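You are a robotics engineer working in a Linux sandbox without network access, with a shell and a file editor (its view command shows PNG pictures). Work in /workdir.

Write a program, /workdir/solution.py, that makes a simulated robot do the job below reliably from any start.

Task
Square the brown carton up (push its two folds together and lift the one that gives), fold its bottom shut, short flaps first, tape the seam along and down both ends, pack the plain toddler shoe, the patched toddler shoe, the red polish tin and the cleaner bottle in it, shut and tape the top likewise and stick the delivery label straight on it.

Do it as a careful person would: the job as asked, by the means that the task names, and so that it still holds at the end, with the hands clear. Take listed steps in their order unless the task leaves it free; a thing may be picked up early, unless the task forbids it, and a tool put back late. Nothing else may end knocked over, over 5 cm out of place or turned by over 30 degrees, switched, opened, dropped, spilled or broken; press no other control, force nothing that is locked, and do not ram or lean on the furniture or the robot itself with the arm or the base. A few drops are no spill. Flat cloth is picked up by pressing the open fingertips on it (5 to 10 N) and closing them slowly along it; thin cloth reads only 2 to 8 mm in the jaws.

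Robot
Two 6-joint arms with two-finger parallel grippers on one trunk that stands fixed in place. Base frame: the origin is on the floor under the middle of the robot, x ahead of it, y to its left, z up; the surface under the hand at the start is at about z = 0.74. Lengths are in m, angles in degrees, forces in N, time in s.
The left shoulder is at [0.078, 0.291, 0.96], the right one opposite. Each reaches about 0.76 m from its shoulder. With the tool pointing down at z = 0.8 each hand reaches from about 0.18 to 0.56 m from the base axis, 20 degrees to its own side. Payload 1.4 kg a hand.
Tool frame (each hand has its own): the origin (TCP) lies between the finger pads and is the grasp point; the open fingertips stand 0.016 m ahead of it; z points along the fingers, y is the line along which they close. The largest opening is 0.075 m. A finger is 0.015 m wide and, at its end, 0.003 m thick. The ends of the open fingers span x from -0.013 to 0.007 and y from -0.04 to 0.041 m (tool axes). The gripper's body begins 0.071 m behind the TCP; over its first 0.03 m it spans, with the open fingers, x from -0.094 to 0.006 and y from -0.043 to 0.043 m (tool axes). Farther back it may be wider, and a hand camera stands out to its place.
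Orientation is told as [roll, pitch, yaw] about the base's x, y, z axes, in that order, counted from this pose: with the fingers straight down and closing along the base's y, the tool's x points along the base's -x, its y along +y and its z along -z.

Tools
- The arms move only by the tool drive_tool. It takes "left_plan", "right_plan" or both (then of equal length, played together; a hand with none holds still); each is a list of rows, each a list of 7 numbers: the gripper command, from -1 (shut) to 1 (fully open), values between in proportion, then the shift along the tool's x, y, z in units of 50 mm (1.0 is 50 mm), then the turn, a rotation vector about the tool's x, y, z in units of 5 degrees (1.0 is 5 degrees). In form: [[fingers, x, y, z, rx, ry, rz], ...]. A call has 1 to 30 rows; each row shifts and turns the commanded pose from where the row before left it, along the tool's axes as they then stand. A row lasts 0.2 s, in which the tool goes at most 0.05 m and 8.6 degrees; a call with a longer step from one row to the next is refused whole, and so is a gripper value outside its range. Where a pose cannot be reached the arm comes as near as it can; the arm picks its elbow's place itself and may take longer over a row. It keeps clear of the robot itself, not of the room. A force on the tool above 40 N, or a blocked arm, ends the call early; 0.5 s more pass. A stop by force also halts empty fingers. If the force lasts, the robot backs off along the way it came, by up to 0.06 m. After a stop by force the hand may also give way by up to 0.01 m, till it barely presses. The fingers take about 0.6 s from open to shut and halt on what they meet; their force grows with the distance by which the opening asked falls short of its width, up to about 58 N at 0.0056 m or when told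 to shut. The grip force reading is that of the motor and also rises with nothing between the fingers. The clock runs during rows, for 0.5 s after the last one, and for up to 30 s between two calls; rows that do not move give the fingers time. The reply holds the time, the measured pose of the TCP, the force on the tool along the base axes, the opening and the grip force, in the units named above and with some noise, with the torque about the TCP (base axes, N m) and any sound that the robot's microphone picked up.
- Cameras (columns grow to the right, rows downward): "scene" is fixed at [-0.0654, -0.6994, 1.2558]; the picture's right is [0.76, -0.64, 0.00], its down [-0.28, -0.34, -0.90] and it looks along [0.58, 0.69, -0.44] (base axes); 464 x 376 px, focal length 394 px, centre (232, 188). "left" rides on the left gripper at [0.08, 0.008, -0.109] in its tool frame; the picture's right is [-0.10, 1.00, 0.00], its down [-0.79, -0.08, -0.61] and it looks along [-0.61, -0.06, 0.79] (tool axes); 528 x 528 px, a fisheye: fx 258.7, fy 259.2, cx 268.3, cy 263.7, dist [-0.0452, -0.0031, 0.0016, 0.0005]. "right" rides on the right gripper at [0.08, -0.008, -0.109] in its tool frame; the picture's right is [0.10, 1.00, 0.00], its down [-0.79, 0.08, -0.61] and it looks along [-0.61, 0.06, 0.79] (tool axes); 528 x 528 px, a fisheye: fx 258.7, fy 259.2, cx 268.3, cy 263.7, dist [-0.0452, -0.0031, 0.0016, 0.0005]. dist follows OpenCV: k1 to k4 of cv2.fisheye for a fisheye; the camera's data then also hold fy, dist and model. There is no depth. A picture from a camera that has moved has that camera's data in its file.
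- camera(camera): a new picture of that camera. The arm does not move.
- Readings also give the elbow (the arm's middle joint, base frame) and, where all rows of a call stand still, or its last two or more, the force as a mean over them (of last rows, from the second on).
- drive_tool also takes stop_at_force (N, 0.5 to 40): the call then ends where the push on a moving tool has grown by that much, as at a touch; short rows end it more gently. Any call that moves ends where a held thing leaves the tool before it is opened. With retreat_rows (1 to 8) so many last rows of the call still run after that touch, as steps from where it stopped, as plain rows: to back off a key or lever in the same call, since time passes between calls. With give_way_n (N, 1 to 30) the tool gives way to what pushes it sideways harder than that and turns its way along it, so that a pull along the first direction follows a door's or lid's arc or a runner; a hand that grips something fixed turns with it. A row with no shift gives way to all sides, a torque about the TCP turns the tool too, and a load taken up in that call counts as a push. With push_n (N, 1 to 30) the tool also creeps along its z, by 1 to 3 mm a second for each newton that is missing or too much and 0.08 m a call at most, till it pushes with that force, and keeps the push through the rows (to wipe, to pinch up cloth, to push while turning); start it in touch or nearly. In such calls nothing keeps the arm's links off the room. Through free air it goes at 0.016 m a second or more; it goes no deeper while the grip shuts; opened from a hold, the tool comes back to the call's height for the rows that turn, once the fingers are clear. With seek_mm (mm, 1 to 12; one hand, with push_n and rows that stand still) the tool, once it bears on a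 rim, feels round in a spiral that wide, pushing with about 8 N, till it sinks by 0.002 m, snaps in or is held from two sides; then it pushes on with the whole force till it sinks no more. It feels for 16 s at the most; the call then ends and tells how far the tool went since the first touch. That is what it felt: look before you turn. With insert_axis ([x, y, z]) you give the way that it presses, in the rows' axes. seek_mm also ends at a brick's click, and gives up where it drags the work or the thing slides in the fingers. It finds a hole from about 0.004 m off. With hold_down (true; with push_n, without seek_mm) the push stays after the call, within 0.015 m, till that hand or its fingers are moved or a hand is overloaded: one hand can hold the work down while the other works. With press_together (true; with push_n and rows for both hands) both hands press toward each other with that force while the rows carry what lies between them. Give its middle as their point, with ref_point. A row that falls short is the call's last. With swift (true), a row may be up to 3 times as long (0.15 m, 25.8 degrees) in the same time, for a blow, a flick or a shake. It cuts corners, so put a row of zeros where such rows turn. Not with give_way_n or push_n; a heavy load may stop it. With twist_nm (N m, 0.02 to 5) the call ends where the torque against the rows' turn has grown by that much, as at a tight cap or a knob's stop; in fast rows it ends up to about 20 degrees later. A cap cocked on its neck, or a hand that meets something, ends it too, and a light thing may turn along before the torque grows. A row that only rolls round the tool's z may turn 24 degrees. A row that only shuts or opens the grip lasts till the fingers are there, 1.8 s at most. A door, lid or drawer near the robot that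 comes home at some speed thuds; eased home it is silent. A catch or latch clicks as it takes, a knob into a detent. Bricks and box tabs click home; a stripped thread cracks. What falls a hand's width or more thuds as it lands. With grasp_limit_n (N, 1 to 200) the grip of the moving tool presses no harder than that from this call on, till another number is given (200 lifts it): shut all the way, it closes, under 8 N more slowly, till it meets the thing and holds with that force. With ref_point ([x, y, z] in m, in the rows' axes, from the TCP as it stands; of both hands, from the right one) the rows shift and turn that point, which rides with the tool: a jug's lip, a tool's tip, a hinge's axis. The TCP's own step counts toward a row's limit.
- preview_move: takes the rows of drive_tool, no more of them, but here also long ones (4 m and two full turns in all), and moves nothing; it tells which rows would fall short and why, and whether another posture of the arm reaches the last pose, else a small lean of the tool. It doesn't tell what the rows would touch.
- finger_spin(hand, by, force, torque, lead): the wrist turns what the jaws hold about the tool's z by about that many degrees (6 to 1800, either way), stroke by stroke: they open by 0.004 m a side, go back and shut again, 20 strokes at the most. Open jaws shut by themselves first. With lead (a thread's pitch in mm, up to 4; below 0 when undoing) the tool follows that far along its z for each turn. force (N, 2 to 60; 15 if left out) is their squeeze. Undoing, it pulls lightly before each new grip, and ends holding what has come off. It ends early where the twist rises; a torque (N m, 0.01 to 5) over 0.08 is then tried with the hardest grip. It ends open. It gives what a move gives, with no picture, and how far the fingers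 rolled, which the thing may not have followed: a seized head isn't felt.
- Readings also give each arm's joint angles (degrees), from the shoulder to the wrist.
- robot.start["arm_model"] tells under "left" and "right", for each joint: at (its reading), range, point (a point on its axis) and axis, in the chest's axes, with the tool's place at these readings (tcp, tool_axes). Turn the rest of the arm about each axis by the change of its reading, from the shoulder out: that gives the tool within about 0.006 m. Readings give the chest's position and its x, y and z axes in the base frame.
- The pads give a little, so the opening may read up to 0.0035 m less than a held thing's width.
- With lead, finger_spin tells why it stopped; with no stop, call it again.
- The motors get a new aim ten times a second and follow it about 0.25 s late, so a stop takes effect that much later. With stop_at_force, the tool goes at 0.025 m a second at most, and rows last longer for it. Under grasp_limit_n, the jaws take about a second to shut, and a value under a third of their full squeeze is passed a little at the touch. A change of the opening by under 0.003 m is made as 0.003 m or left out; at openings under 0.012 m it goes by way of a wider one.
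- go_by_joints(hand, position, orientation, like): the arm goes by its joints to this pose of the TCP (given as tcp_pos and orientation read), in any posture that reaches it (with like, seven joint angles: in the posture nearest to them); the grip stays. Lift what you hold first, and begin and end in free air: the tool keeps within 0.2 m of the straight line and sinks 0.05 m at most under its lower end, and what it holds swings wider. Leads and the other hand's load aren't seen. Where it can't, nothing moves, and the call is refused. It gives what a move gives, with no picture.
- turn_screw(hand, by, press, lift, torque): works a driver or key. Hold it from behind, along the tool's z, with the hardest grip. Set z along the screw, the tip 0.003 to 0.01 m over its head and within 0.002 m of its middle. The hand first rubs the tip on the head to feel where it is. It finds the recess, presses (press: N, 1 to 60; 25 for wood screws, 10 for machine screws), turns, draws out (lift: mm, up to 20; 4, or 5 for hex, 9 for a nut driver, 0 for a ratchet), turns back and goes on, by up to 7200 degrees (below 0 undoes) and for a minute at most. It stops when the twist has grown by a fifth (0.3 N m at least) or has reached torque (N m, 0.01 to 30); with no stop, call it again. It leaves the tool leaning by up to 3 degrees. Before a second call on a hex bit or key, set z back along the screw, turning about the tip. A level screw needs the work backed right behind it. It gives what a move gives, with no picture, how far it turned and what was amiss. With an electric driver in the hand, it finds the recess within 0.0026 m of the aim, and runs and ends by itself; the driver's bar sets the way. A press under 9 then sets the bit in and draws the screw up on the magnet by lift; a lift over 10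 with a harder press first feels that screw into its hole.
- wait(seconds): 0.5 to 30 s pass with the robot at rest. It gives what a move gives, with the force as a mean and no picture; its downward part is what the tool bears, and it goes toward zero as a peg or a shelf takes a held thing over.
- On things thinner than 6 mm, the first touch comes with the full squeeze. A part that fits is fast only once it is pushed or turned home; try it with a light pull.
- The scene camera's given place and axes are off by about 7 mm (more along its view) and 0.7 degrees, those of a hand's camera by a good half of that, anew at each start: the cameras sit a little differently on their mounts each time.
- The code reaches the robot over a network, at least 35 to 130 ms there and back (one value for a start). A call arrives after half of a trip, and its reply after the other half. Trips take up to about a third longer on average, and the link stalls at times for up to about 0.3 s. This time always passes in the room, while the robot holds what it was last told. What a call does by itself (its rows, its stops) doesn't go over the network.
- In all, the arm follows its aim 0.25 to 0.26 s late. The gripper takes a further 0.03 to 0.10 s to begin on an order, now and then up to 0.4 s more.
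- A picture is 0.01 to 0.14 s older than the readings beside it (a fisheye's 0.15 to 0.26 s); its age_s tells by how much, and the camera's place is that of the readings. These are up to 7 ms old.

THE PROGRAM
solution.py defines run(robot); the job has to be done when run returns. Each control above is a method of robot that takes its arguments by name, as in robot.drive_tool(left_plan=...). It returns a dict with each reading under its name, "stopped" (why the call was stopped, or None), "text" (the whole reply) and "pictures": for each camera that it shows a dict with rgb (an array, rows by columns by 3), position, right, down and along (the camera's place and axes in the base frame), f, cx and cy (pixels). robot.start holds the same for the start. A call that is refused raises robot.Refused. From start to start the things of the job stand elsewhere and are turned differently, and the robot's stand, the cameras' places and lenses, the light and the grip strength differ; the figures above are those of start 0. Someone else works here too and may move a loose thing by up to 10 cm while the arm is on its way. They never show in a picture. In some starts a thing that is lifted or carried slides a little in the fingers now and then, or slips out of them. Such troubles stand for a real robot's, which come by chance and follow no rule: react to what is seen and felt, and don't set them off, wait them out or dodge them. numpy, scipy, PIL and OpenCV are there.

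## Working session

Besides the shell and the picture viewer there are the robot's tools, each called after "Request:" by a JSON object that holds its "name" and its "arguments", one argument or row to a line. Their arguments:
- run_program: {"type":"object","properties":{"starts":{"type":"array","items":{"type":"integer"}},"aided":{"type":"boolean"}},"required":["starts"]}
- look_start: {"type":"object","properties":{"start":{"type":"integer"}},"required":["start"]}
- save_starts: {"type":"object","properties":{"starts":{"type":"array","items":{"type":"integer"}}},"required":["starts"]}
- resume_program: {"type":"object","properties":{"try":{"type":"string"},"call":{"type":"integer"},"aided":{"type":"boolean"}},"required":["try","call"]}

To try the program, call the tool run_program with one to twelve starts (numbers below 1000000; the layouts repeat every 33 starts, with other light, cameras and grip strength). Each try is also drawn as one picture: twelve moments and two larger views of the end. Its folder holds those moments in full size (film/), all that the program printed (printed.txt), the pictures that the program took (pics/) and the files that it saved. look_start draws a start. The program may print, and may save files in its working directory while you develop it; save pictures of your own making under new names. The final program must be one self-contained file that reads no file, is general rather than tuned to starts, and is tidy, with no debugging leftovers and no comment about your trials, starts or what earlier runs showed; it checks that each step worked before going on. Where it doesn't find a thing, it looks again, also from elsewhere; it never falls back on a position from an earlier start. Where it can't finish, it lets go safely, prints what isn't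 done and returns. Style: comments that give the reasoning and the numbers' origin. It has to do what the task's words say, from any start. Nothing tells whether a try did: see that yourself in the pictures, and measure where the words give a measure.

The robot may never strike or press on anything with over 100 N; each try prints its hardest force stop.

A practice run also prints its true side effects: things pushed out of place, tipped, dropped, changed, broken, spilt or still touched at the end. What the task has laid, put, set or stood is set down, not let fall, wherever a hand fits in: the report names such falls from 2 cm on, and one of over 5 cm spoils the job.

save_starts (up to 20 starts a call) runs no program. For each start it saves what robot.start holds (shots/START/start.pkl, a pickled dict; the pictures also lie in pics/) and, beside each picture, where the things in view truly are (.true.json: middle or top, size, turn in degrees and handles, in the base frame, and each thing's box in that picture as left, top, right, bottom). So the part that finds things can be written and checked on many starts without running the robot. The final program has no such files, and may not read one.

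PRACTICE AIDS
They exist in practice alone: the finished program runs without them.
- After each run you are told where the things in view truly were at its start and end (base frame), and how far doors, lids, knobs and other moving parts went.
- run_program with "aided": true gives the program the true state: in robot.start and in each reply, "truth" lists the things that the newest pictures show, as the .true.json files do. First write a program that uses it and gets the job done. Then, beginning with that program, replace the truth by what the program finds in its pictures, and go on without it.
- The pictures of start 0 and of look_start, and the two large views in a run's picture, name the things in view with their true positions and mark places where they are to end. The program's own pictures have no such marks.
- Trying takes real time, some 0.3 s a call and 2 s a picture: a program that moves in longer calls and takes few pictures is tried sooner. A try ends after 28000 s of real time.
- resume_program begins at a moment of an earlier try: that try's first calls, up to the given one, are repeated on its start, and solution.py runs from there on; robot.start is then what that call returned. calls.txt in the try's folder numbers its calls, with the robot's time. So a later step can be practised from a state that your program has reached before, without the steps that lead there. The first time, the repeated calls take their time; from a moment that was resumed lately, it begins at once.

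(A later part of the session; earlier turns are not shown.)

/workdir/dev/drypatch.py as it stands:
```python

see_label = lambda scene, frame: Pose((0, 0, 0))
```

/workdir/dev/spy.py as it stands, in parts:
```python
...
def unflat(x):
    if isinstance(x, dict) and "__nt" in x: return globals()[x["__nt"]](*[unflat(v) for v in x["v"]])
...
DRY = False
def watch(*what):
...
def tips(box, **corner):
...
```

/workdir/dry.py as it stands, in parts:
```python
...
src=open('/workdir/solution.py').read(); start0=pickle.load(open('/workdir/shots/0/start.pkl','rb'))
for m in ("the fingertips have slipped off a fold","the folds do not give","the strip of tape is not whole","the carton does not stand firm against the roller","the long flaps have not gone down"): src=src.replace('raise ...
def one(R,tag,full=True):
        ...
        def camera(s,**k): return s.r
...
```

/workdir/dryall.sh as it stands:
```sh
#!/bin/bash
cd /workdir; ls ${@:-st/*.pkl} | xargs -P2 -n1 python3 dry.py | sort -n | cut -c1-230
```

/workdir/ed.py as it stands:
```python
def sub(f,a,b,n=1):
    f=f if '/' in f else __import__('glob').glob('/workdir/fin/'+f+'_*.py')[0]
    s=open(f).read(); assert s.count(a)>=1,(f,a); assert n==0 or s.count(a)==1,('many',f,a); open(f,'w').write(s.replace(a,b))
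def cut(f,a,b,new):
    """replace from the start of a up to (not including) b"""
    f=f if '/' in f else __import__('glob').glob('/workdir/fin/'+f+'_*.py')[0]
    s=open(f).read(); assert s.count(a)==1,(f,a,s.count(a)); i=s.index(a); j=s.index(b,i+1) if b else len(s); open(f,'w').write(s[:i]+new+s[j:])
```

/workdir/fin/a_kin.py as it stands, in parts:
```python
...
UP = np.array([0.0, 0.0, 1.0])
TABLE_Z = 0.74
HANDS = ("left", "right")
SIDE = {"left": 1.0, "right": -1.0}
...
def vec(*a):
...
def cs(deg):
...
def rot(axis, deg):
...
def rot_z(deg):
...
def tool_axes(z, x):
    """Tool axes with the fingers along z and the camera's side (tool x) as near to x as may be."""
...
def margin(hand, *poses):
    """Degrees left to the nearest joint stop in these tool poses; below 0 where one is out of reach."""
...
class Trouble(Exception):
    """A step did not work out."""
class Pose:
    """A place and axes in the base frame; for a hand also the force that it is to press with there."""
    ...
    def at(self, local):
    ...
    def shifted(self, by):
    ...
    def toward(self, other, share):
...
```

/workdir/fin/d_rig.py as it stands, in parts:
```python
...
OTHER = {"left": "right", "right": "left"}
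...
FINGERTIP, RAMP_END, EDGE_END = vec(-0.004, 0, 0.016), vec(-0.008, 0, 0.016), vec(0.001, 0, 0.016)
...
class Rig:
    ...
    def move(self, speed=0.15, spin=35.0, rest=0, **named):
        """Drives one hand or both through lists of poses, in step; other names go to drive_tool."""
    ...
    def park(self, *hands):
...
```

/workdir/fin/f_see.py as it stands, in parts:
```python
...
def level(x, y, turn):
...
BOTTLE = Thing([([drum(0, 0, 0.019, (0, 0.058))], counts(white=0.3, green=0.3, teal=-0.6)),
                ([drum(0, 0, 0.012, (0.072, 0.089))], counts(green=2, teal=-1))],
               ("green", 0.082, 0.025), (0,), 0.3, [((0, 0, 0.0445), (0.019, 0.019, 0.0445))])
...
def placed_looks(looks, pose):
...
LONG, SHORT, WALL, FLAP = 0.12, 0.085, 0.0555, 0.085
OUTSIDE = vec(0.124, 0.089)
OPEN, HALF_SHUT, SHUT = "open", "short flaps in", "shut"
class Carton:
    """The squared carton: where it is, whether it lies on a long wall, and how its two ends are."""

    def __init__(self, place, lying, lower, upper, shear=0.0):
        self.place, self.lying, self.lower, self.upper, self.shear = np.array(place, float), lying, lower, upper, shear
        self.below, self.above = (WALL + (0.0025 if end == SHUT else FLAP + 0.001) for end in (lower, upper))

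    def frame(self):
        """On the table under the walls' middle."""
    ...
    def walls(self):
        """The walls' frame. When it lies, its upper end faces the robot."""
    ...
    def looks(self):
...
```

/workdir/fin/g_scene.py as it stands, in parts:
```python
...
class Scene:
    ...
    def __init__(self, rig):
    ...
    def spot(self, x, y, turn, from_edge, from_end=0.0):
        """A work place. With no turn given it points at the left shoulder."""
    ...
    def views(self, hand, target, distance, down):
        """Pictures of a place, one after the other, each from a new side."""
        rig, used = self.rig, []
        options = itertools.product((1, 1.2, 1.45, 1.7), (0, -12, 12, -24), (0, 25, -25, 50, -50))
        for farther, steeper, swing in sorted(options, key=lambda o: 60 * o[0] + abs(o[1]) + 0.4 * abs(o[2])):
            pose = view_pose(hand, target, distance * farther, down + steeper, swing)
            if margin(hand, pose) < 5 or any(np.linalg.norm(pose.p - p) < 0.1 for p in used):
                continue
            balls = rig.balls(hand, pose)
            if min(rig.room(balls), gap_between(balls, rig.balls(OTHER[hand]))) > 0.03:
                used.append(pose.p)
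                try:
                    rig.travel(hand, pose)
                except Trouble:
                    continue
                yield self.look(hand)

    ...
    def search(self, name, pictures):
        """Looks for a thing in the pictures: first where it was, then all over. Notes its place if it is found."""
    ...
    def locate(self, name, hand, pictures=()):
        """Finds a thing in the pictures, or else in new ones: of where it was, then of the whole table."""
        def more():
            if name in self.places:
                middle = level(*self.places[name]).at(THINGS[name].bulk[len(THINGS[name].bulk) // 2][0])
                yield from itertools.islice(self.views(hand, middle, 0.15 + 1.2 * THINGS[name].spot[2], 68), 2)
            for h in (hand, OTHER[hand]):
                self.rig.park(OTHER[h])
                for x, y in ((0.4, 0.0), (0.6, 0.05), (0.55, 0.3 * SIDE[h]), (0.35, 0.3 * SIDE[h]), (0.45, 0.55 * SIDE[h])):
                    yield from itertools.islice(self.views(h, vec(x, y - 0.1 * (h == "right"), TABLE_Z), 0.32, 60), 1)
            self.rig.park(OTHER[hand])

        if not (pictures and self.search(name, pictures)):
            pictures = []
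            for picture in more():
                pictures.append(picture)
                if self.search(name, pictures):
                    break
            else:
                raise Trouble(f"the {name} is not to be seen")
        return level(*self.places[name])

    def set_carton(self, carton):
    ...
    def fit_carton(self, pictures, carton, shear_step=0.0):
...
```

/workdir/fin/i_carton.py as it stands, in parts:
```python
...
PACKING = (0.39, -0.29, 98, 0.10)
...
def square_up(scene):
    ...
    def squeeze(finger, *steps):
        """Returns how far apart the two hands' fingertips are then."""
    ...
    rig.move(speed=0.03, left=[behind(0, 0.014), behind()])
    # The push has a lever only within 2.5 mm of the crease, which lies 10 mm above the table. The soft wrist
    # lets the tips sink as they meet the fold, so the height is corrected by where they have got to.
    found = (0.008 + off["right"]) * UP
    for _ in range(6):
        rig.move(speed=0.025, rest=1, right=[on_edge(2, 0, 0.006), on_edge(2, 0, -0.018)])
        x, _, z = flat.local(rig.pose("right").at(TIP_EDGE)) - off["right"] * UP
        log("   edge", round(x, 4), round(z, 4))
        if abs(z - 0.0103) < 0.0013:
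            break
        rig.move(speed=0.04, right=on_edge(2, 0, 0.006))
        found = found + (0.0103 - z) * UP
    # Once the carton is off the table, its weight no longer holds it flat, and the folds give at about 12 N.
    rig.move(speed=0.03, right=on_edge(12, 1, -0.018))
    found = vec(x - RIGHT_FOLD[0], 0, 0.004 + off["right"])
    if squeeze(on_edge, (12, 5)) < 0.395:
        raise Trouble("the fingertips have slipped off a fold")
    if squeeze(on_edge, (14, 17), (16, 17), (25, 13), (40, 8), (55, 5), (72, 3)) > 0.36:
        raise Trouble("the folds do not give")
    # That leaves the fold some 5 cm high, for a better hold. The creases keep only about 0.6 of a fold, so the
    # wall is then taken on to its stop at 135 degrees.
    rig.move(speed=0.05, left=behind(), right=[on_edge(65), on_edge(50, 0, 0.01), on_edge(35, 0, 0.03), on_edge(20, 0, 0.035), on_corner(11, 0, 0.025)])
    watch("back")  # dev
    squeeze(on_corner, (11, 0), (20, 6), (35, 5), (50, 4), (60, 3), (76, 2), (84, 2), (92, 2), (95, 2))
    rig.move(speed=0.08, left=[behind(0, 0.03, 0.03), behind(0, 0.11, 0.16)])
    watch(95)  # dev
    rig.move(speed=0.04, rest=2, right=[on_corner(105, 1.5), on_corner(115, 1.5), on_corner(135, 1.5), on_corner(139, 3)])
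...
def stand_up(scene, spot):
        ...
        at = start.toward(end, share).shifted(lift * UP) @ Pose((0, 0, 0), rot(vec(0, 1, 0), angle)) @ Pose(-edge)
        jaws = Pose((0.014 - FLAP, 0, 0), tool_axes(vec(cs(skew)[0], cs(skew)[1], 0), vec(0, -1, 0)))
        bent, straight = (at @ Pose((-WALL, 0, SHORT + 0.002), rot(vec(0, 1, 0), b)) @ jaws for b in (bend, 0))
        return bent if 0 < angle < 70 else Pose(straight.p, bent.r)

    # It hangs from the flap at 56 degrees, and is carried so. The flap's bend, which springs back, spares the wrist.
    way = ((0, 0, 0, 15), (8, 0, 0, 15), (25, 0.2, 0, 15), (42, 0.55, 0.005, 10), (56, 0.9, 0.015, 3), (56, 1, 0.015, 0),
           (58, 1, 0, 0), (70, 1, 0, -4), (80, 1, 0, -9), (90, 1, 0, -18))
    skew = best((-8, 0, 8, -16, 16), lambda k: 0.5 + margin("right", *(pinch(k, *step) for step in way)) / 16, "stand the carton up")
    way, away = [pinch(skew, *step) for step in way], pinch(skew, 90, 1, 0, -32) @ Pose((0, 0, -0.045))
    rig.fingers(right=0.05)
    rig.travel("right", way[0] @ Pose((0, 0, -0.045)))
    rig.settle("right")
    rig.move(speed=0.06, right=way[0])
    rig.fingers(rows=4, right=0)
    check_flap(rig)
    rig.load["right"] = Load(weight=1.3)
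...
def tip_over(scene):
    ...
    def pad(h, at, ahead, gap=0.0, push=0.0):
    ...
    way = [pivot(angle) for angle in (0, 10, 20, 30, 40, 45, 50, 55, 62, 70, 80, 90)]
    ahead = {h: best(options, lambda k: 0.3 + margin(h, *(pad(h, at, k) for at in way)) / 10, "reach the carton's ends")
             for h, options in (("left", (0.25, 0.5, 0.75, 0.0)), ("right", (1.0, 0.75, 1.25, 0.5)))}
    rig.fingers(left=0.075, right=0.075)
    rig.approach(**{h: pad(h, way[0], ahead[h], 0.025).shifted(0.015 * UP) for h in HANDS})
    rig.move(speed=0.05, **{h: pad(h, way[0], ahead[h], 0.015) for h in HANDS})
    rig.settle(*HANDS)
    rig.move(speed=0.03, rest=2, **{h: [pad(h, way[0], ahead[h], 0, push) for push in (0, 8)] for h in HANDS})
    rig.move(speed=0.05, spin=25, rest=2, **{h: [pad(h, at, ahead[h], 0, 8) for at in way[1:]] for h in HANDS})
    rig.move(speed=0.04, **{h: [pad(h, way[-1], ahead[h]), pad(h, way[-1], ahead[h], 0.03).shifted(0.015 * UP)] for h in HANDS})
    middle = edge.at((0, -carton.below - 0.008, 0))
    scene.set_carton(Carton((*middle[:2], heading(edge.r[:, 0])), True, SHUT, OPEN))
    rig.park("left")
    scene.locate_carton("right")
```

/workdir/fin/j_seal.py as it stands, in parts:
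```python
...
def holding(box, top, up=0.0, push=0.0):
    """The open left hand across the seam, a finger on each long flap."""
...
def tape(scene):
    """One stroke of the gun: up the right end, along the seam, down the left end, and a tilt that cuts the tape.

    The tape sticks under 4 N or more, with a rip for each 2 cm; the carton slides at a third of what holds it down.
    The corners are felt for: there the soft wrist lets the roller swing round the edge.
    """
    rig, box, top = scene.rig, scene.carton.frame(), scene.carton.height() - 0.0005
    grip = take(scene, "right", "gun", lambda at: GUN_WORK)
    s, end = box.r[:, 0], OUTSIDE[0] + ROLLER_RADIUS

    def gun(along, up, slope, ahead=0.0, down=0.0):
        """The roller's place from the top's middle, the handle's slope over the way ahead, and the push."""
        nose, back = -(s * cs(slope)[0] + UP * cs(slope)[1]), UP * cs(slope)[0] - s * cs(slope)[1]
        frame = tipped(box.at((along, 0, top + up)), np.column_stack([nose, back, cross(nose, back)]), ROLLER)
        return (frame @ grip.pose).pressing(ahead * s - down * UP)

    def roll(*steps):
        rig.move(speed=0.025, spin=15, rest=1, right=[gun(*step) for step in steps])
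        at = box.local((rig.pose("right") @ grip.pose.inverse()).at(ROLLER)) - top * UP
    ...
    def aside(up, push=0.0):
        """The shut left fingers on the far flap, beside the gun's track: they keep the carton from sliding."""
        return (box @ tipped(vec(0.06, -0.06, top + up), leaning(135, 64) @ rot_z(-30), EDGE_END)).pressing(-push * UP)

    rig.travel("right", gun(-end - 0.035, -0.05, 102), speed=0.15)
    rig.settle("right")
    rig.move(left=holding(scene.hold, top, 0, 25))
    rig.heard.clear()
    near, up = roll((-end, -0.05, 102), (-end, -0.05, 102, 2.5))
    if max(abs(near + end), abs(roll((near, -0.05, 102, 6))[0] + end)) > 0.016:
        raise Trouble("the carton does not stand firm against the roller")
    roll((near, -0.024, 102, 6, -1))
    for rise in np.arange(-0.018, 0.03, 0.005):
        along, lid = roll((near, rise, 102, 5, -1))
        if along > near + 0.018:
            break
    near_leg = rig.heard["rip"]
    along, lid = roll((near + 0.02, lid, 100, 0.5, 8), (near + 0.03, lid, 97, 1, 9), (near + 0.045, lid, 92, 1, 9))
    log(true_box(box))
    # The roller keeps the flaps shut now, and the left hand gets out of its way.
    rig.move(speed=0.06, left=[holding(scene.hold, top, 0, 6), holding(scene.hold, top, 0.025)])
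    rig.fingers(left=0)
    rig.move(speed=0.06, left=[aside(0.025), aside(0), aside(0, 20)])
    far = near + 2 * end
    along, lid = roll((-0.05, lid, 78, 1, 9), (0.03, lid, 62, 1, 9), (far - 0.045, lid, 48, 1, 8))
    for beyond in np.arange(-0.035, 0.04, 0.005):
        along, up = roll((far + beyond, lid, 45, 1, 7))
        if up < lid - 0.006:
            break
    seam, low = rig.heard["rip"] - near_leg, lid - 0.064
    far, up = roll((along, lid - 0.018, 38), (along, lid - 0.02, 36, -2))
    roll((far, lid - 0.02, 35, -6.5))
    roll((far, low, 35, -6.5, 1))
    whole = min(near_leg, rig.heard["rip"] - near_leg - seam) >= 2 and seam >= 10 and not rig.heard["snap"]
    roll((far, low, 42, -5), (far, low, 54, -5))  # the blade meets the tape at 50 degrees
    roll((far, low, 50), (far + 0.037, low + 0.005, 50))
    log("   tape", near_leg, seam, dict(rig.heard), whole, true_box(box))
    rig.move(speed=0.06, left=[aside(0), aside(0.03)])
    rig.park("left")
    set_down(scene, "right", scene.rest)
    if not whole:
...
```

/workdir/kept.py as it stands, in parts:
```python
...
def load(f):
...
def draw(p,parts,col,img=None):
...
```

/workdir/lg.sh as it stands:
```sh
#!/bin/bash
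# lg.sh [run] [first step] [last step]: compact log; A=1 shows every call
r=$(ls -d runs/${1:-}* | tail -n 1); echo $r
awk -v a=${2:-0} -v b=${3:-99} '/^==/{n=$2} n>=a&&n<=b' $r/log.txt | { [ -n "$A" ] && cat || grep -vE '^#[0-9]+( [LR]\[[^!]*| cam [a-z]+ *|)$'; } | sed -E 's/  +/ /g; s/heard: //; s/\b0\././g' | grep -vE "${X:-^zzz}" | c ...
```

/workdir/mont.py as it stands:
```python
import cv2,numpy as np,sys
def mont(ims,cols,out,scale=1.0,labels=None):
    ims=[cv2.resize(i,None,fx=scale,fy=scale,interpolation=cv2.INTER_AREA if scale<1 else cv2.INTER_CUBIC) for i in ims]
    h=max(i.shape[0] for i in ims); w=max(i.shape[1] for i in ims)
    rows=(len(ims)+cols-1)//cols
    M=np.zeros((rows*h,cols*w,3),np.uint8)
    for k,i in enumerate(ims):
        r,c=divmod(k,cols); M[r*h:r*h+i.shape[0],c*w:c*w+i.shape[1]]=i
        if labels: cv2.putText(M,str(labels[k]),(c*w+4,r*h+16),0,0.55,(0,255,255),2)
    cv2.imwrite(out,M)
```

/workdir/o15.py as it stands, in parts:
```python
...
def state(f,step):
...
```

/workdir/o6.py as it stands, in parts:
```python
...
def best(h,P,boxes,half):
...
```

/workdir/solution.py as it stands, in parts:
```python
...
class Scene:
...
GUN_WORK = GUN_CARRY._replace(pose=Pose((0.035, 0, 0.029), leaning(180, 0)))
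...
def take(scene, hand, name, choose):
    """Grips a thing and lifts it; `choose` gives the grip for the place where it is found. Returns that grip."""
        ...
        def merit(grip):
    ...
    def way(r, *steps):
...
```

```bash
cd /workdir && python3 - <<'E'
from ed import *
sub('j','''    if max(abs(near + end), abs(roll((near, -0.05, 102, 6))[0] + end)) > 0.016:''','''    if max(abs(near + end), abs(roll((near, -0.05, 102, 7))[0] + end)) > 0.016:''')
sub('j','roll((near, -0.024, 102, 6, -1))','roll((near, -0.024, 102, 7, -1))')
sub('j','roll((near, rise, 102, 5, -1))','roll((near, rise, 102, 5.5, -1))')
sub('j','aside(0), aside(0, 20)])','aside(0), aside(0, 24)])')
sub('j','''    far, up = roll((along, lid - 0.018, 38), (along, lid - 0.02, 36, -2))
    roll((far, lid - 0.02, 35, -6.5))
    roll((far, low, 35, -6.5, 1))''','''    far, up = roll((along, lid - 0.018, 38), (along, lid - 0.02, 36, -2.5))
    far, up = roll((far, lid - 0.02, 35, -3))
    roll((far, lid - 0.02, 35, -7))
    roll((far, low, 35, -7, 1))''')
sub('i','''        if abs(z - 0.0103) < 0.0013:''','''        if abs(z - 0.01) < 0.0012:''')
sub('i','(0.0103 - z) * UP','(0.01 - z) * UP')
sub('i','''    if squeeze(on_edge, (14, 17), (16, 17), (25, 13), (40, 8), (55, 5), (72, 3)) > 0.36:
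        raise Trouble("the folds do not give")''','''    if abs(squeeze(on_edge, (14, 17), (16, 17), (25, 13), (40, 8), (55, 5), (72, 3)) - 0.34) > 0.018:
        raise Trouble("the fold has not risen with the fingers")''')
sub('i','''    rig.move(speed=0.05, spin=25, rest=2, **{h: [pad(h, at, ahead[h], 0, 8) for at in way[1:]] for h in HANDS})''','''    if SPY.truth and not DRY: SPY.camera(camera="left"); SPY.camera(camera="right"); watch("pads", tips(carton.frame(), left=FINGERTIP, right=FINGERTIP))  # dev
    rig.move(speed=0.05, spin=25, rest=2, **{h: [pad(h, at, ahead[h], 0, 8) for at in way[1:]] for h in HANDS})''')
sub('/workdir/dry.py','"the folds do not give"','"the fold has not risen with the fingers"')
E
python3 go.py 097_start9 10 halt=1 dry=0 until=11; for r in runs/09[47]_*; do echo $r $(awk '/^==/{n=$2} n==10 && /carton 0|best/' $r/log.txt | sed -E 's/ +/ /g; s/best reach the carton.s ends//; s/shear.*//') $(awk '/^==/{n=$2} n==10' $r/log.txt | grep -E "^#[0-9]+ L.*R" | sed -n 4p | grep -oE "e\[[^]]*\]"); done
```

```text
runs/097_start9 call 292
runs/094_start1 carton 0.431 -0.115 135 0.25 2.51 1.0 4.18 carton 0.438 -0.154 87 off 3 -4 0 e[-17,14,-20] e[17,-13,-6]
runs/094_start2 carton 0.433 -0.114 134 off 0 7 2 0.25 2.51 1.0 4.2 carton 0.437 -0.150 88 off -4 7 0 e[-14,12,-20] e[21,-12,-8]
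runs/094_start3 carton 0.432 -0.118 132 off 9 5 0 0.25 2.51 1.0 4.28 carton 0.442 -0.152 86 off 4 5 1 e[-16,14,-22] e[22,-11,-5]
runs/094_start4 carton 0.435 -0.116 133 off 6 3 1 0.25 2.51 1.0 4.22 carton 0.442 -0.153 87 off 3 -0 0 e[-16,14,-21] e[20,-11,-9]
runs/094_start5 carton 0.435 -0.118 133 off -5 0 -0 0.25 2.51 1.0 4.22 carton 0.442 -0.152 87 off -10 -1 -1 e[-15,14,-21] e[19,-14,-6]
runs/094_start6
runs/097_start1 carton 0.434 -0.117 134 0.25 2.51 1.0 4.17 carton 0.439 -0.154 86 off 4 -4 -2 e[-18,15,-20] e[19,-12,-6]
runs/097_start4 carton 0.430 -0.115 133 off 7 1 0 0.25 2.51 1.0 4.27 carton 0.439 -0.153 86 off 2 -1 0 e[-14,12,-21] e[20,-16,-4]
runs/097_start6 carton 0.431 -0.119 134 off 4 6 2 0.25 2.51 1.0 4.2 carton 0.438 -0.150 86 off 1 6 0 e[-15,13,-18] e[20,-12,-4]
runs/097_start7 carton 0.433 -0.118 132 0.25 2.51 1.0 4.28 carton 0.439 -0.151 87 off 3 4 0 e[-17,15,-20] e[23,-11,-2]
runs/097_start8 carton 0.436 -0.120 135 off 11 4 3 0.25 1.55 1.0 4.03 carton 0.502 -0.130 68 off 9 9 -0 e[-17,14,-21] e[17,-11,-6]
runs/097_start9 carton 0.435 -0.120 135 off -8 4 3 0.25 2.51 1.0 4.06 carton 0.419 -0.107 69 off -11 6 0 e[-15,13,-22] e[21,-11,-6]
```

Request:
{"name": "resume_program", "arguments": {
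  "try": "097_start9",
  "call": 292,
  "aided": true
}}

```text
start 9: the program ran to its end; ended at 553 s after 26 calls; force stops 0; side effects: none; picture: runs/098_start9/film.png
truly, at the start (base frame, m): brown carton middle [0.437, -0.041, 0.742], turned -88.0 degrees; plain toddler shoe middle [0.451, 0.336, 0.761], turned -3.0 degrees; brown carton inside top [0.388, -0.042, 0.828], turned -88.0 degrees; patched toddler shoe middle [0.395, 0.17, 0.761], turned -102.0 degrees; red polish tin middle [0.725, 0.22, 0.752], turned 131.0 degrees; cleaner bottle middle [0.557, 0.181, 0.784], turned 89.0 degrees; delivery label middle [0.543, 0.321, 0.815], turned -83.0 degrees; brown carton left bottom flap middle [0.341, -0.008, 0.749], turned to 0.0 degrees (shut 90.0, open 0.0); brown carton front bottom flap middle [0.339, -0.044, 0.742], turned to 0.0 degrees (shut 90.0, open 0.0); brown carton left wall middle [0.436, -0.006, 0.749], turned to 2.0 degrees (shut 90.0, open 0.0); brown carton back bottom flap middle [0.343, -0.213, 0.752], turned to 0.0 degrees (shut 90.0, open 0.0); brown carton right bottom flap middle [0.348, -0.248, 0.745], turned to -0.0 degrees (shut 90.0, open 0.0); brown carton back wall middle [0.442, -0.211, 0.752], turned to 178.0 degrees (shut 90.0, open 0.0); brown carton left top flap middle [0.531, -0.003, 0.749], turned to 0.0 degrees (shut 90.0, open 0.0); brown carton right wall middle [0.443, -0.246, 0.745], turned to 2.0 degrees (shut 90.0, open 0.0); brown carton front top flap middle [0.536, -0.038, 0.742], turned to 0.0 degrees (shut 90.0, open 0.0)
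truly, at the end (base frame, m): brown carton middle [0.453, -0.161, 0.915], turned -93.0 degrees; plain toddler shoe middle [0.451, 0.336, 0.761], turned -3.0 degrees; patched toddler shoe middle [0.395, 0.17, 0.761], turned -102.0 degrees; cleaner bottle middle [0.557, 0.181, 0.784], turned 89.0 degrees; delivery label middle [0.543, 0.321, 0.815], turned -83.0 degrees; brown carton front top flap middle [0.354, -0.155, 0.915], turned to 0.9 degrees (shut 90.0, open 0.0); brown carton right top flap middle [0.351, -0.274, 0.829], turned to -0.0 degrees (shut 90.0, open 0.0); brown carton right wall middle [0.446, -0.279, 0.828], turned to 92.1 degrees (shut 90.0, open 0.0); brown carton front bottom flap middle [0.508, -0.164, 0.872], turned to 90.2 degrees (shut 90.0, open 0.0); brown carton back bottom flap middle [0.508, -0.157, 0.785], turned to 90.3 degrees (shut 90.0, open 0.0); brown carton back top flap middle [0.354, -0.148, 0.743], turned to 1.2 degrees (shut 90.0, open 0.0); brown carton back wall middle [0.453, -0.154, 0.742], turned to 87.9 degrees (shut 90.0, open 0.0); brown carton left bottom flap middle [0.507, -0.081, 0.827], turned to 93.3 degrees (shut 90.0, open 0.0); brown carton left top flap middle [0.365, -0.031, 0.828], turned to 1.4 degrees (shut 90.0, open 0.0); brown carton left wall middle [0.46, -0.036, 0.829], turned to 92.1 degrees (shut 90.0, open 0.0); red tape gun middle [0.384, -0.609, 0.769], turned 45.0 degrees
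truly, parts that move: brown carton left bottom flap turns from 90 (shut) to 0 (open) degrees: 0 at the start, 0 to 155.8 on the way, 93.3 at the end; brown carton front bottom flap turns from 90 (shut) to 0 (open) degrees: 0 at the start, -2.4 to 90.3 on the way, 90.2 at the end; brown carton left wall turns from 90 (shut) to 0 (open) degrees: 2 at the start, 2 to 135 on the way, 92.1 at the end; brown carton back bottom flap turns from 90 (shut) to 0 (open) degrees: 0 at the start, -10 to 90.4 on the way, 90.3 at the end; brown carton right bottom flap turns from 90 (shut) to 0 (open) degrees: -0 at the start, -0 to 147.2 on the way, 90.7 at the end; brown carton back wall turns from 90 (shut) to 0 (open) degrees: 178 at the start, 45 to 178 on the way, 87.9 at the end; brown carton left top flap turns from 90 (shut) to 0 (open) degrees: 0 at the start, 0 to 1.4 on the way, 1.4 at the end; brown carton right wall turns from 90 (shut) to 0 (open) degrees: 2 at the start, 2 to 135 on the way, 92.1 at the end
```

```bash
cd /workdir && ./lg.sh "" 10 11 | cut -c1-170; rm -f v/m1.png; python3 show.py - 4 0.7 -7:
```

```text
runs/098_start9
== 10 tip the carton over call 292 t509 cpu1
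#295 cam right babf=90 frbf=90 lebf=95 lew=92 ribf=91
 carton .436 -.121 133 off -7 4 1 shear 0 q1.02
 best reach the carton's ends .25 2.51
 best reach the carton's ends 1.0 4.17
 watch pads L[95, 76, 202] R[-96, 54, 203] y-1.0 t90 [382, -186, 882] y-48 t90
#315 cam right babf=90 frbf=90 lebf=93 lew=92 ribf=91
 carton .443 -.154 86 off -10 3 -0 shear 0 q0.95
== 11 stand it upright call 318 t553 cpu4
runs/098_start9 7
```

View /workdir/v/m1.png

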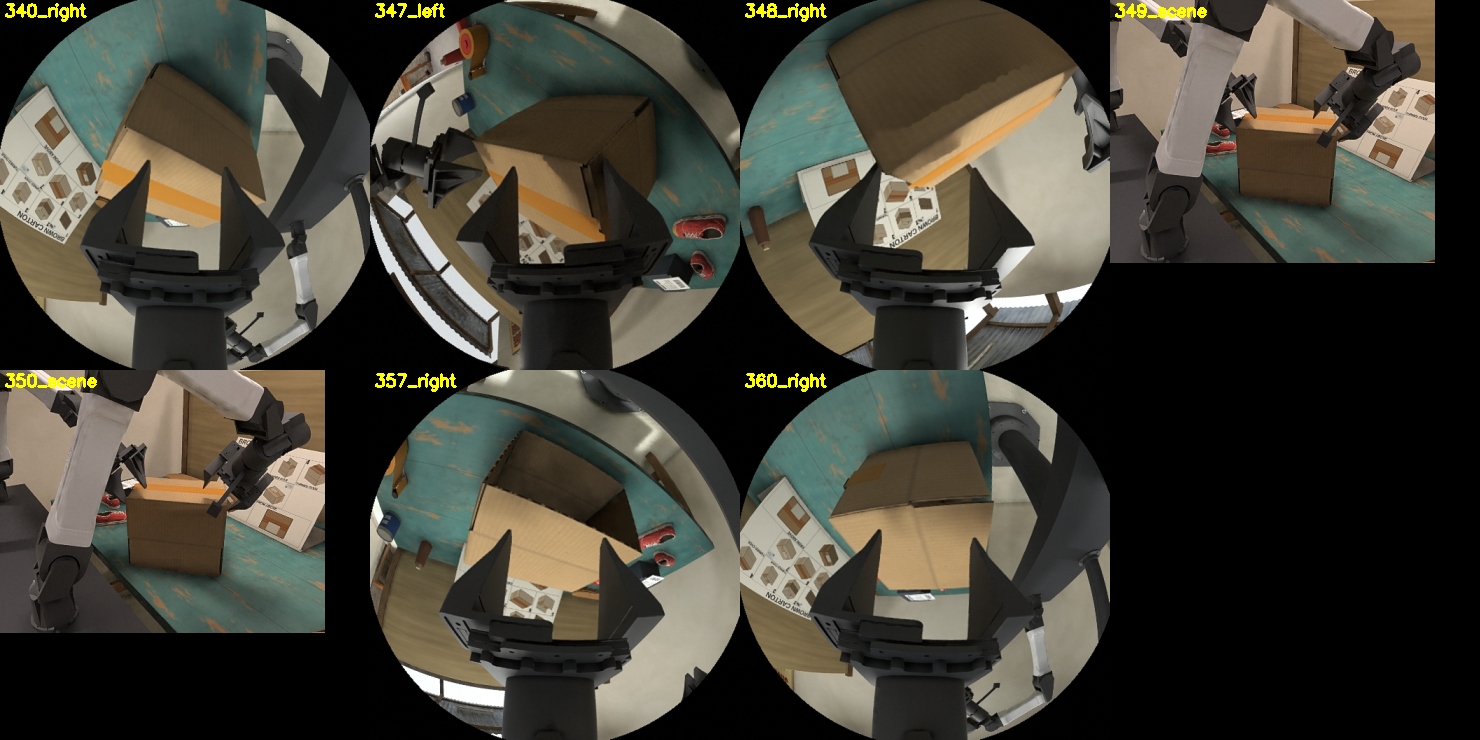

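```bash
cd /workdir && cat kept.py | head -30; cat > o19.py <<'E'
from kept import *
import re
files=[]
for r in sorted(glob.glob('runs/09[147]_*')):
    for f in sorted(glob.glob(r+'/fit_*_carton.pkl')):
        d=pickle.load(open(f,'rb')); g=unflat(d['guess'])
        if isinstance(g,Carton) and not g.lying and g.upper==SHUT and g.lower==OPEN: files.append(f)
print(len(files))
E
python3 o19.py
```

```text
# kept.py: load fits saved by keep(); draw overlays
import glob,pickle,sys,os
from mont import mont
src=''.join(open(f).read() for f in sorted(glob.glob('/workdir/fin/[a-z]_*.py')))
spy=open('/workdir/dev/spy.py').read().replace('open("log.txt", "w")','open("/dev/null","w")')
exec(src+spy); DRY=True
def load(f):
    d=pickle.load(open(f,'rb')); P=[]
    for q in d['pics']:
        p=object.__new__(Picture); p.__dict__.update(q); p.rgb=cv2.imdecode(q['rgb'],1); p.pose=unflat(q['pose'])
        p.colours={k:np.unpackbits(v)[:528*528].reshape(528,528).astype(bool) for k,v in q['colours'].items()}; P.append(p)
    d['pics']=P; d['guess']=unflat(d['guess']); sc=object.__new__(Scene); sc.free=d['free']; d['scene']=sc; return d
def true_carton(d):
    T=d['truth']; g=d['guess']
    if 'brown carton' not in T: return None
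    th=next((T[n]['now'] for n in('left wall','right wall') if n in T),None)
    if th is None and 'back wall' in T: th=180-T['back wall']['now']
    f=T['brown carton']; c=np.array(f['centre'][:2])
    if 'back wall' in T: mid=(c+T['back wall']['centre'][:2])/2
    else: return None
    return vec(*mid, f['yaw']+180*round((g.place[2]-f['yaw'])/180), 90-th)
def draw(p,parts,col,img=None):
    img=p.rgb[...,::-1].copy() if img is None else img
    for solids,_ in parts:
        for s in solids:
            try: h=spatial.ConvexHull(s,qhull_options='QJ')
            except Exception: continue
            E={tuple(sorted(e)) for t in h.simplices for e in itertools.combinations(t,2)} if len(s)>8 else [(i,j) for i in range(len(s)) for j in range(i) if bin(i^j).count('1')==1]
            for i,j in E: cv2.polylines(img,[np.round(16*p.pixels(np.linspace(s[i],s[j],8))).astype(np.int32)],False,col,1,cv2.LINE_AA,4)
    return img
29
```

```bash
cd /workdir && cat >> o19.py <<'E'
ims=[]
for f in files:
    d=load(f); T=d['truth']; g=d['guess']
    if 'brown carton' not in T: continue
    y=T['brown carton']['yaw']; out=[]
    for sh in (0,2,-2):
        c,q=d['scene'].fit_carton(d['pics'],g.at((*g.place,sh)))
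        out.append('%4.1f %.2f'%((c.place[2]-y+90)%180-90,q))
    print(f[5:],out)
    if '097_start9/fit_298' in f or '097_start8/fit_3' in f: ims=ims+[draw(p,g.looks()[:1],(0,255,0)) for p in d['pics']]
mont(ims[-4:],4,'v/m1.png',0.8)
E
python3 o19.py
```

```text
29
091_start0/fit_228_carton.pkl [' 1.5 0.99', '-0.5 1.00', ' 1.8 0.96']
091_start0/fit_290_carton.pkl [' 0.0 0.98', ' 0.3 1.00', ' 1.3 0.97']
091_start1/fit_245_carton.pkl [' 1.5 0.99', '-0.2 1.00', ' 2.3 0.97']
091_start1/fit_307_carton.pkl [' 1.0 1.01', '-0.5 1.02', ' 2.5 1.00']
091_start5/fit_224_carton.pkl ['-0.5 1.03', '-0.7 1.01', ' 0.3 1.02']
094_start1/fit_263_carton.pkl [' 1.3 0.98', ' 1.0 1.00', ' 2.0 0.96']
094_start1/fit_322_carton.pkl [' 1.5 1.02', '-0.2 1.03', ' 1.5 0.98']
094_start2/fit_243_carton.pkl [' 0.5 0.95', ' 1.3 0.96', ' 1.3 0.92']
094_start2/fit_304_carton.pkl [' 1.0 0.97', '-0.2 0.99', '-0.2 0.96']
094_start3/fit_228_carton.pkl [' 2.8 0.99', ' 1.8 1.00', ' 3.0 0.96']
094_start3/fit_288_carton.pkl [' 1.3 1.01', '-0.2 1.02', ' 0.8 1.00']
094_start4/fit_257_carton.pkl [' 0.3 0.96', ' 0.3 0.96', ' 1.3 0.94']
094_start4/fit_318_carton.pkl [' 0.5 0.98', ' 0.5 0.99', ' 0.8 0.98']
094_start5/fit_246_carton.pkl [' 1.0 0.97', '-0.2 0.98', ' 0.0 0.96']
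094_start5/fit_305_carton.pkl ['-0.2 0.98', ' 0.3 0.99', ' 0.0 0.96']
097_start1/fit_259_carton.pkl [' 1.5 0.98', ' 0.3 1.01', ' 1.5 0.97']
097_start1/fit_321_carton.pkl [' 0.5 1.00', ' 0.5 1.02', ' 2.0 0.97']
097_start4/fit_246_carton.pkl [' 1.0 0.96', ' 0.3 0.98', ' 1.3 0.95']
097_start4/fit_306_carton.pkl [' 1.0 0.99', ' 1.3 1.00', '-0.2 0.97']
097_start6/fit_326_carton.pkl [' 0.5 1.03', '-0.2 1.03', ' 2.0 1.02']
097_start6/fit_386_carton.pkl [' 2.0 1.02', ' 0.5 1.05', ' 1.0 1.02']
097_start7/fit_224_carton.pkl [' 0.3 1.00', ' 1.3 1.02', ' 1.0 0.98']
097_start7/fit_285_carton.pkl [' 1.3 1.02', ' 0.3 1.03', ' 0.5 0.98']
097_start8/fit_255_carton.pkl [' 2.4 1.02', ' 0.9 1.02', ' 4.2 1.01']
097_start8/fit_322_carton.pkl [' 1.4 1.03', ' 0.9 1.04', ' 4.9 1.01']
097_start8/fit_361_carton.pkl [' 3.2 1.03', ' 1.4 1.04', ' 4.9 1.01']
097_start8/fit_421_carton.pkl [' 1.9 1.04', ' 1.2 1.05', ' 3.7 1.03']
097_start9/fit_237_carton.pkl [' 1.0 1.00', ' 0.5 1.01', ' 0.8 0.97']
097_start9/fit_298_carton.pkl [' 2.5 1.01', ' 0.3 1.03', ' 2.3 0.99']
```

View /workdir/v/m1.png

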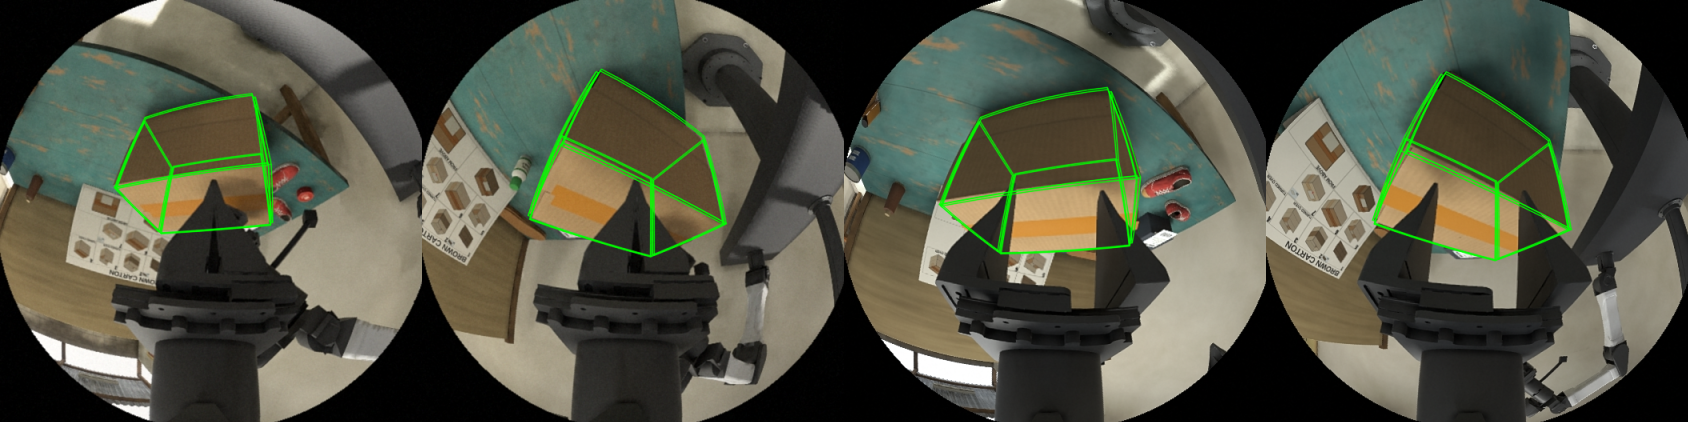

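```bash
cd /workdir && cat > o20.py <<'E'
from kept import *
G=collections.defaultdict(list)
for r in sorted(glob.glob('runs/097_*')):
    for f in sorted(glob.glob(r+'/fit_*_carton.pkl')):
        d=load(f); g=d['guess']; T=d['truth']
        if not isinstance(g,Carton) or 'brown carton' not in T or (g.lower==OPEN and g.upper in(OPEN,SHUT)): continue
        k=(g.lying,g.lower,g.upper)
        if len(G[k])>=12: continue
        y=T['brown carton']['yaw']; out=[]
        for sh in (0,2,-2):
            c,q=d['scene'].fit_carton(d['pics'],g.at((*g.place,sh))); out+=[(c.place[2]-y+90)%180-90,q]
        G[k].append(out)
for k,v in G.items(): v=np.array(v); print(k,len(v),v.mean(0).round(3),'max',abs(v[:,::2]).max(0).round(1))
E
python3 o20.py; rm -f v/m1.png; A=1 W=200 ./lg.sh 097_start6 15 15 | grep -E "search|TROUBLE|!|best" | head -12; python3 - <<'E'
import glob,cv2
from kept import *
fs=[f for f in sorted(glob.glob('runs/097_start6/fit_5*_bottle.pkl'))]
print(fs); d=load(fs[2]); ims=[]
for p in d['pics']:
    im=draw(p,placed_looks(BOTTLE.looks,level(*d['x'])),(0,0,255)); im[~p.colours['shown']]//=2; ims.append(im)
mont(ims,3,'v/m1.png',0.8)
E
```

```text
(False, 'open', 'short flaps in') 12 [0.529 0.975 0.175 0.972 0.758 0.965] max [2.  2.5 2.4]
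(True, 'shut', 'open') 9 [ 0.083  0.995 -0.056  0.978  0.     1.001] max [1.2 2.  1.2]
(False, 'shut', 'open') 12 [-1.289  0.964 -2.039  0.944 -0.226  0.978] max [3.8 5.  1.5]
(False, 'shut', 'short flaps in') 5 [ 0.213  0.975 -1.537  0.959  1.063  0.973] max [0.5 2.3 1.5]
(False, 'shut', 'shut') 8 [-0.273  0.968 -0.867  0.957  0.039  0.969] max [1.2 2.7 0.9]
 search bottle .712 -.061 0 off 4 7 0 q0.00
 search bottle .714 -.062 0 off 6 6 0 q0.00
 search bottle .711 -.062 0 off 3 6 0 q0.00
 search bottle .711 -.062 0 off 3 6 0 q0.00
 search bottle .711 -.062 0 off 3 6 0 q0.00
 search bottle .711 -.062 0 off 3 6 0 q0.00
 search bottle .713 -.059 0 off 5 9 0 q0.91
 best carry the bottle .86
#553 L[671,-12,923] F[-8,4,1] o75 e[7,42,50] !left hand out of reach, approached as far as the arm can: row 14 (row 14: the arm would meet the other arm; short by .026 m and 1.0 degrees)
TROUBLE a move was stopped: a row fell short | _play < move < travel < take < carry < pack
 search bottle .713 -.059 0 off 5 9 0 q0.00
 search bottle .708 -.061 0 off -0 7 0 q0.47
['runs/097_start6/fit_532_bottle.pkl', 'runs/097_start6/fit_535_bottle.pkl', 'runs/097_start6/fit_538_bottle.pkl', 'runs/097_start6/fit_541_bottle.pkl', 'runs/097_start6/fit_544_bottle.pkl', 'runs/097_start6/fit_574_bottle.pkl', 'runs/097_start6/fit_577_bottle.pkl', 'runs/097_start6/fit_582_bottle.pkl']
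```

View /workdir/v/m1.png

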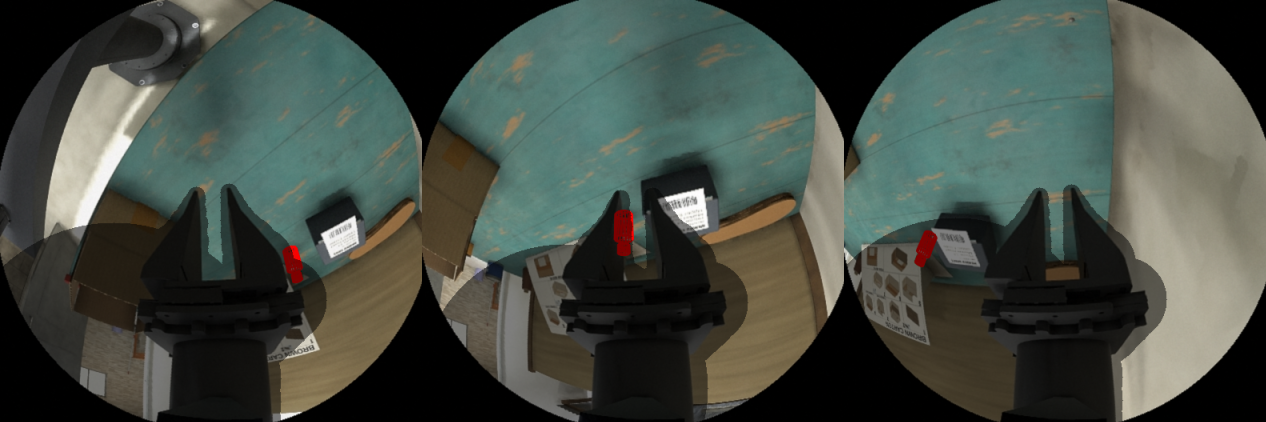

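```bash
cd /workdir && python3 - <<'E'
from ed import *
sub('f','''    def __init__(self, place, lying, lower, upper, shear=0.0):
''','''    def __init__(self, place, lying, lower, upper, shear=None):
        if shear is None:  # the shut bottom holds the walls 2 degrees off square
            shear = -2.0 if lower == SHUT else 2.0 if upper == SHUT else 0.0
''')
sub('g','itertools.product((1, 1.2, 1.45, 1.7), (0, -12, 12, -24), (0, 25, -25, 50, -50))','itertools.product((1, 1.2, 1.45, 1.7, 2.1), (0, -12, 12, -24, -34), (0, 25, -25, 50, -50))')
cut('g','''            for h in (hand, OTHER[hand]):
                self.rig.park(OTHER[h])''','''        return level(*self.places[name])''','''            for h in (hand, OTHER[hand]):
                self.rig.park(OTHER[h])
                for x, y in ((0.4, 0.0), (0.6, 0.05), (0.55, 0.3 * SIDE[h]), (0.35, 0.3 * SIDE[h]), (0.45, 0.55 * SIDE[h])):
                    yield from itertools.islice(self.views(h, vec(x, y - 0.1 * (h == "right"), TABLE_Z), 0.32, 60), 1)

        if not (pictures and self.search(name, pictures)):
            pictures = []
            for picture in more():
                pictures.append(picture)
                if self.search(name, pictures):
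                    break
            else:
                raise Trouble(f"the {name} is not to be seen")
            if len(pictures) > 2:
                self.rig.park(OTHER[hand])
''')
sub('j','''    grip = take(scene, "right", "gun", lambda at: GUN_WORK)
''','''    grip = take(scene, "right", "gun", lambda at: GUN_WORK)
    if np.linalg.norm(rig.goal["left"].p - holding(scene.hold, top).p) > 0.02:
        raise Trouble("the left hand has had to let the flaps go")
''')
sub('i','''    skew = best((-8, 0, 8, -16, 16), lambda k: 0.5 + margin("right", *(pinch(k, *step) for step in way)) / 16, "stand the carton up")''',
'''    def merit(skew):
        return 0.5 + margin("right", pinch(skew, *way[0]) @ Pose((0, 0, -0.045)), *(pinch(skew, *step) for step in way)) / 12

    skew = best((-8, 0, 8, -16, 16, 24, -24, 32, 40), merit, "stand the carton up")''')
E
cat > o21.py <<'E'
from o15 import *
sc=state('runs/097_start9/states.pkl',11)
def test(place,spot):
    carton=Carton(place,True,SHUT,OPEN); to=sc.spot(*spot)
    tube = Pose(carton.walls().p, rot_z(carton.place[2] - 90)); edge = vec(carton.below, 0, -OUTSIDE[1])
    start, end = Pose(tube.at(edge), tube.r), to @ Pose((0, OUTSIDE[1], 0), rot_z(-90))
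    def pinch(skew, angle, share=1.0, lift=0.0, bend=0.0):
        at = start.toward(end, share).shifted(lift * UP) @ Pose((0, 0, 0), rot(vec(0, 1, 0), angle)) @ Pose(-edge)
        jaws = Pose((0.014 - FLAP, 0, 0), tool_axes(vec(cs(skew)[0], cs(skew)[1], 0), vec(0, -1, 0)))
        bent, straight = (at @ Pose((-WALL, 0, SHORT + 0.002), rot(vec(0, 1, 0), b)) @ jaws for b in (bend, 0))
        return bent if 0 < angle < 70 else Pose(straight.p, bent.r)
    way = ((0, 0, 0, 15), (8, 0, 0, 15), (25, 0.2, 0, 15), (42, 0.55, 0.005, 10), (56, 0.9, 0.015, 3), (56, 1, 0.015, 0),(58, 1, 0, 0), (70, 1, 0, -4), (80, 1, 0, -9), (90, 1, 0, -18))
    return max((round(margin("right", pinch(k, *way[0]) @ Pose((0, 0, -0.045)), *(pinch(k, *s) for s in way))),k) for k in (-8, 0, 8, -16, 16, 24, -24, 32, 40,48))
for x,y in ((.44,-.15),(.42,-.107),(.5,-.13),(.38,-.1),(.38,-.2),(.44,-.05),(.44,-.25)):
    print(x,y,[test((x,y,t),PACKING) for t in (55,69,87,105,120)])
E
python3 o21.py
```

```text
0.44 -0.15 [(13, 16), (15, 16), (16, 0), (13, -24), (-8, -24)]
0.42 -0.107 [(12, 16), (13, 16), (17, 8), (14, -16), (1, -24)]
0.5 -0.13 [(13, 16), (17, 16), (23, 0), (20, -24), (5, 24)]
0.38 -0.1 [(9, 24), (13, 16), (14, 0), (13, -16), (3, -24)]
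0.38 -0.2 [(13, 16), (13, 16), (13, -8), (4, -24), (-15, -24)]
0.44 -0.05 [(10, 16), (13, 16), (19, 8), (21, -8), (14, -24)]
0.44 -0.25 [(13, 16), (14, -8), (12, -24), (-8, -24), (-13, -8)]
```

```bash
cd /workdir && sed -i '/SPY.camera(camera="left"); SPY.camera(camera="right"); watch("pads"/d' fin/i_carton.py && python3 go.py halt=0 && ./dryall.sh st/{0,13}.pkl
```

```text
0 dry to step 20 23s over 20r:11.8 near {} 20:TROUBLE the right hand cannot reach [0.273 0.057 0.889] | _command < command < move < roll < tape
13 dry to step 20 22s over 20r:11.9 near {} 20:TROUBLE the right hand cannot reach [0.272 0.058 0.879] | _command < command < move < roll < tape
```

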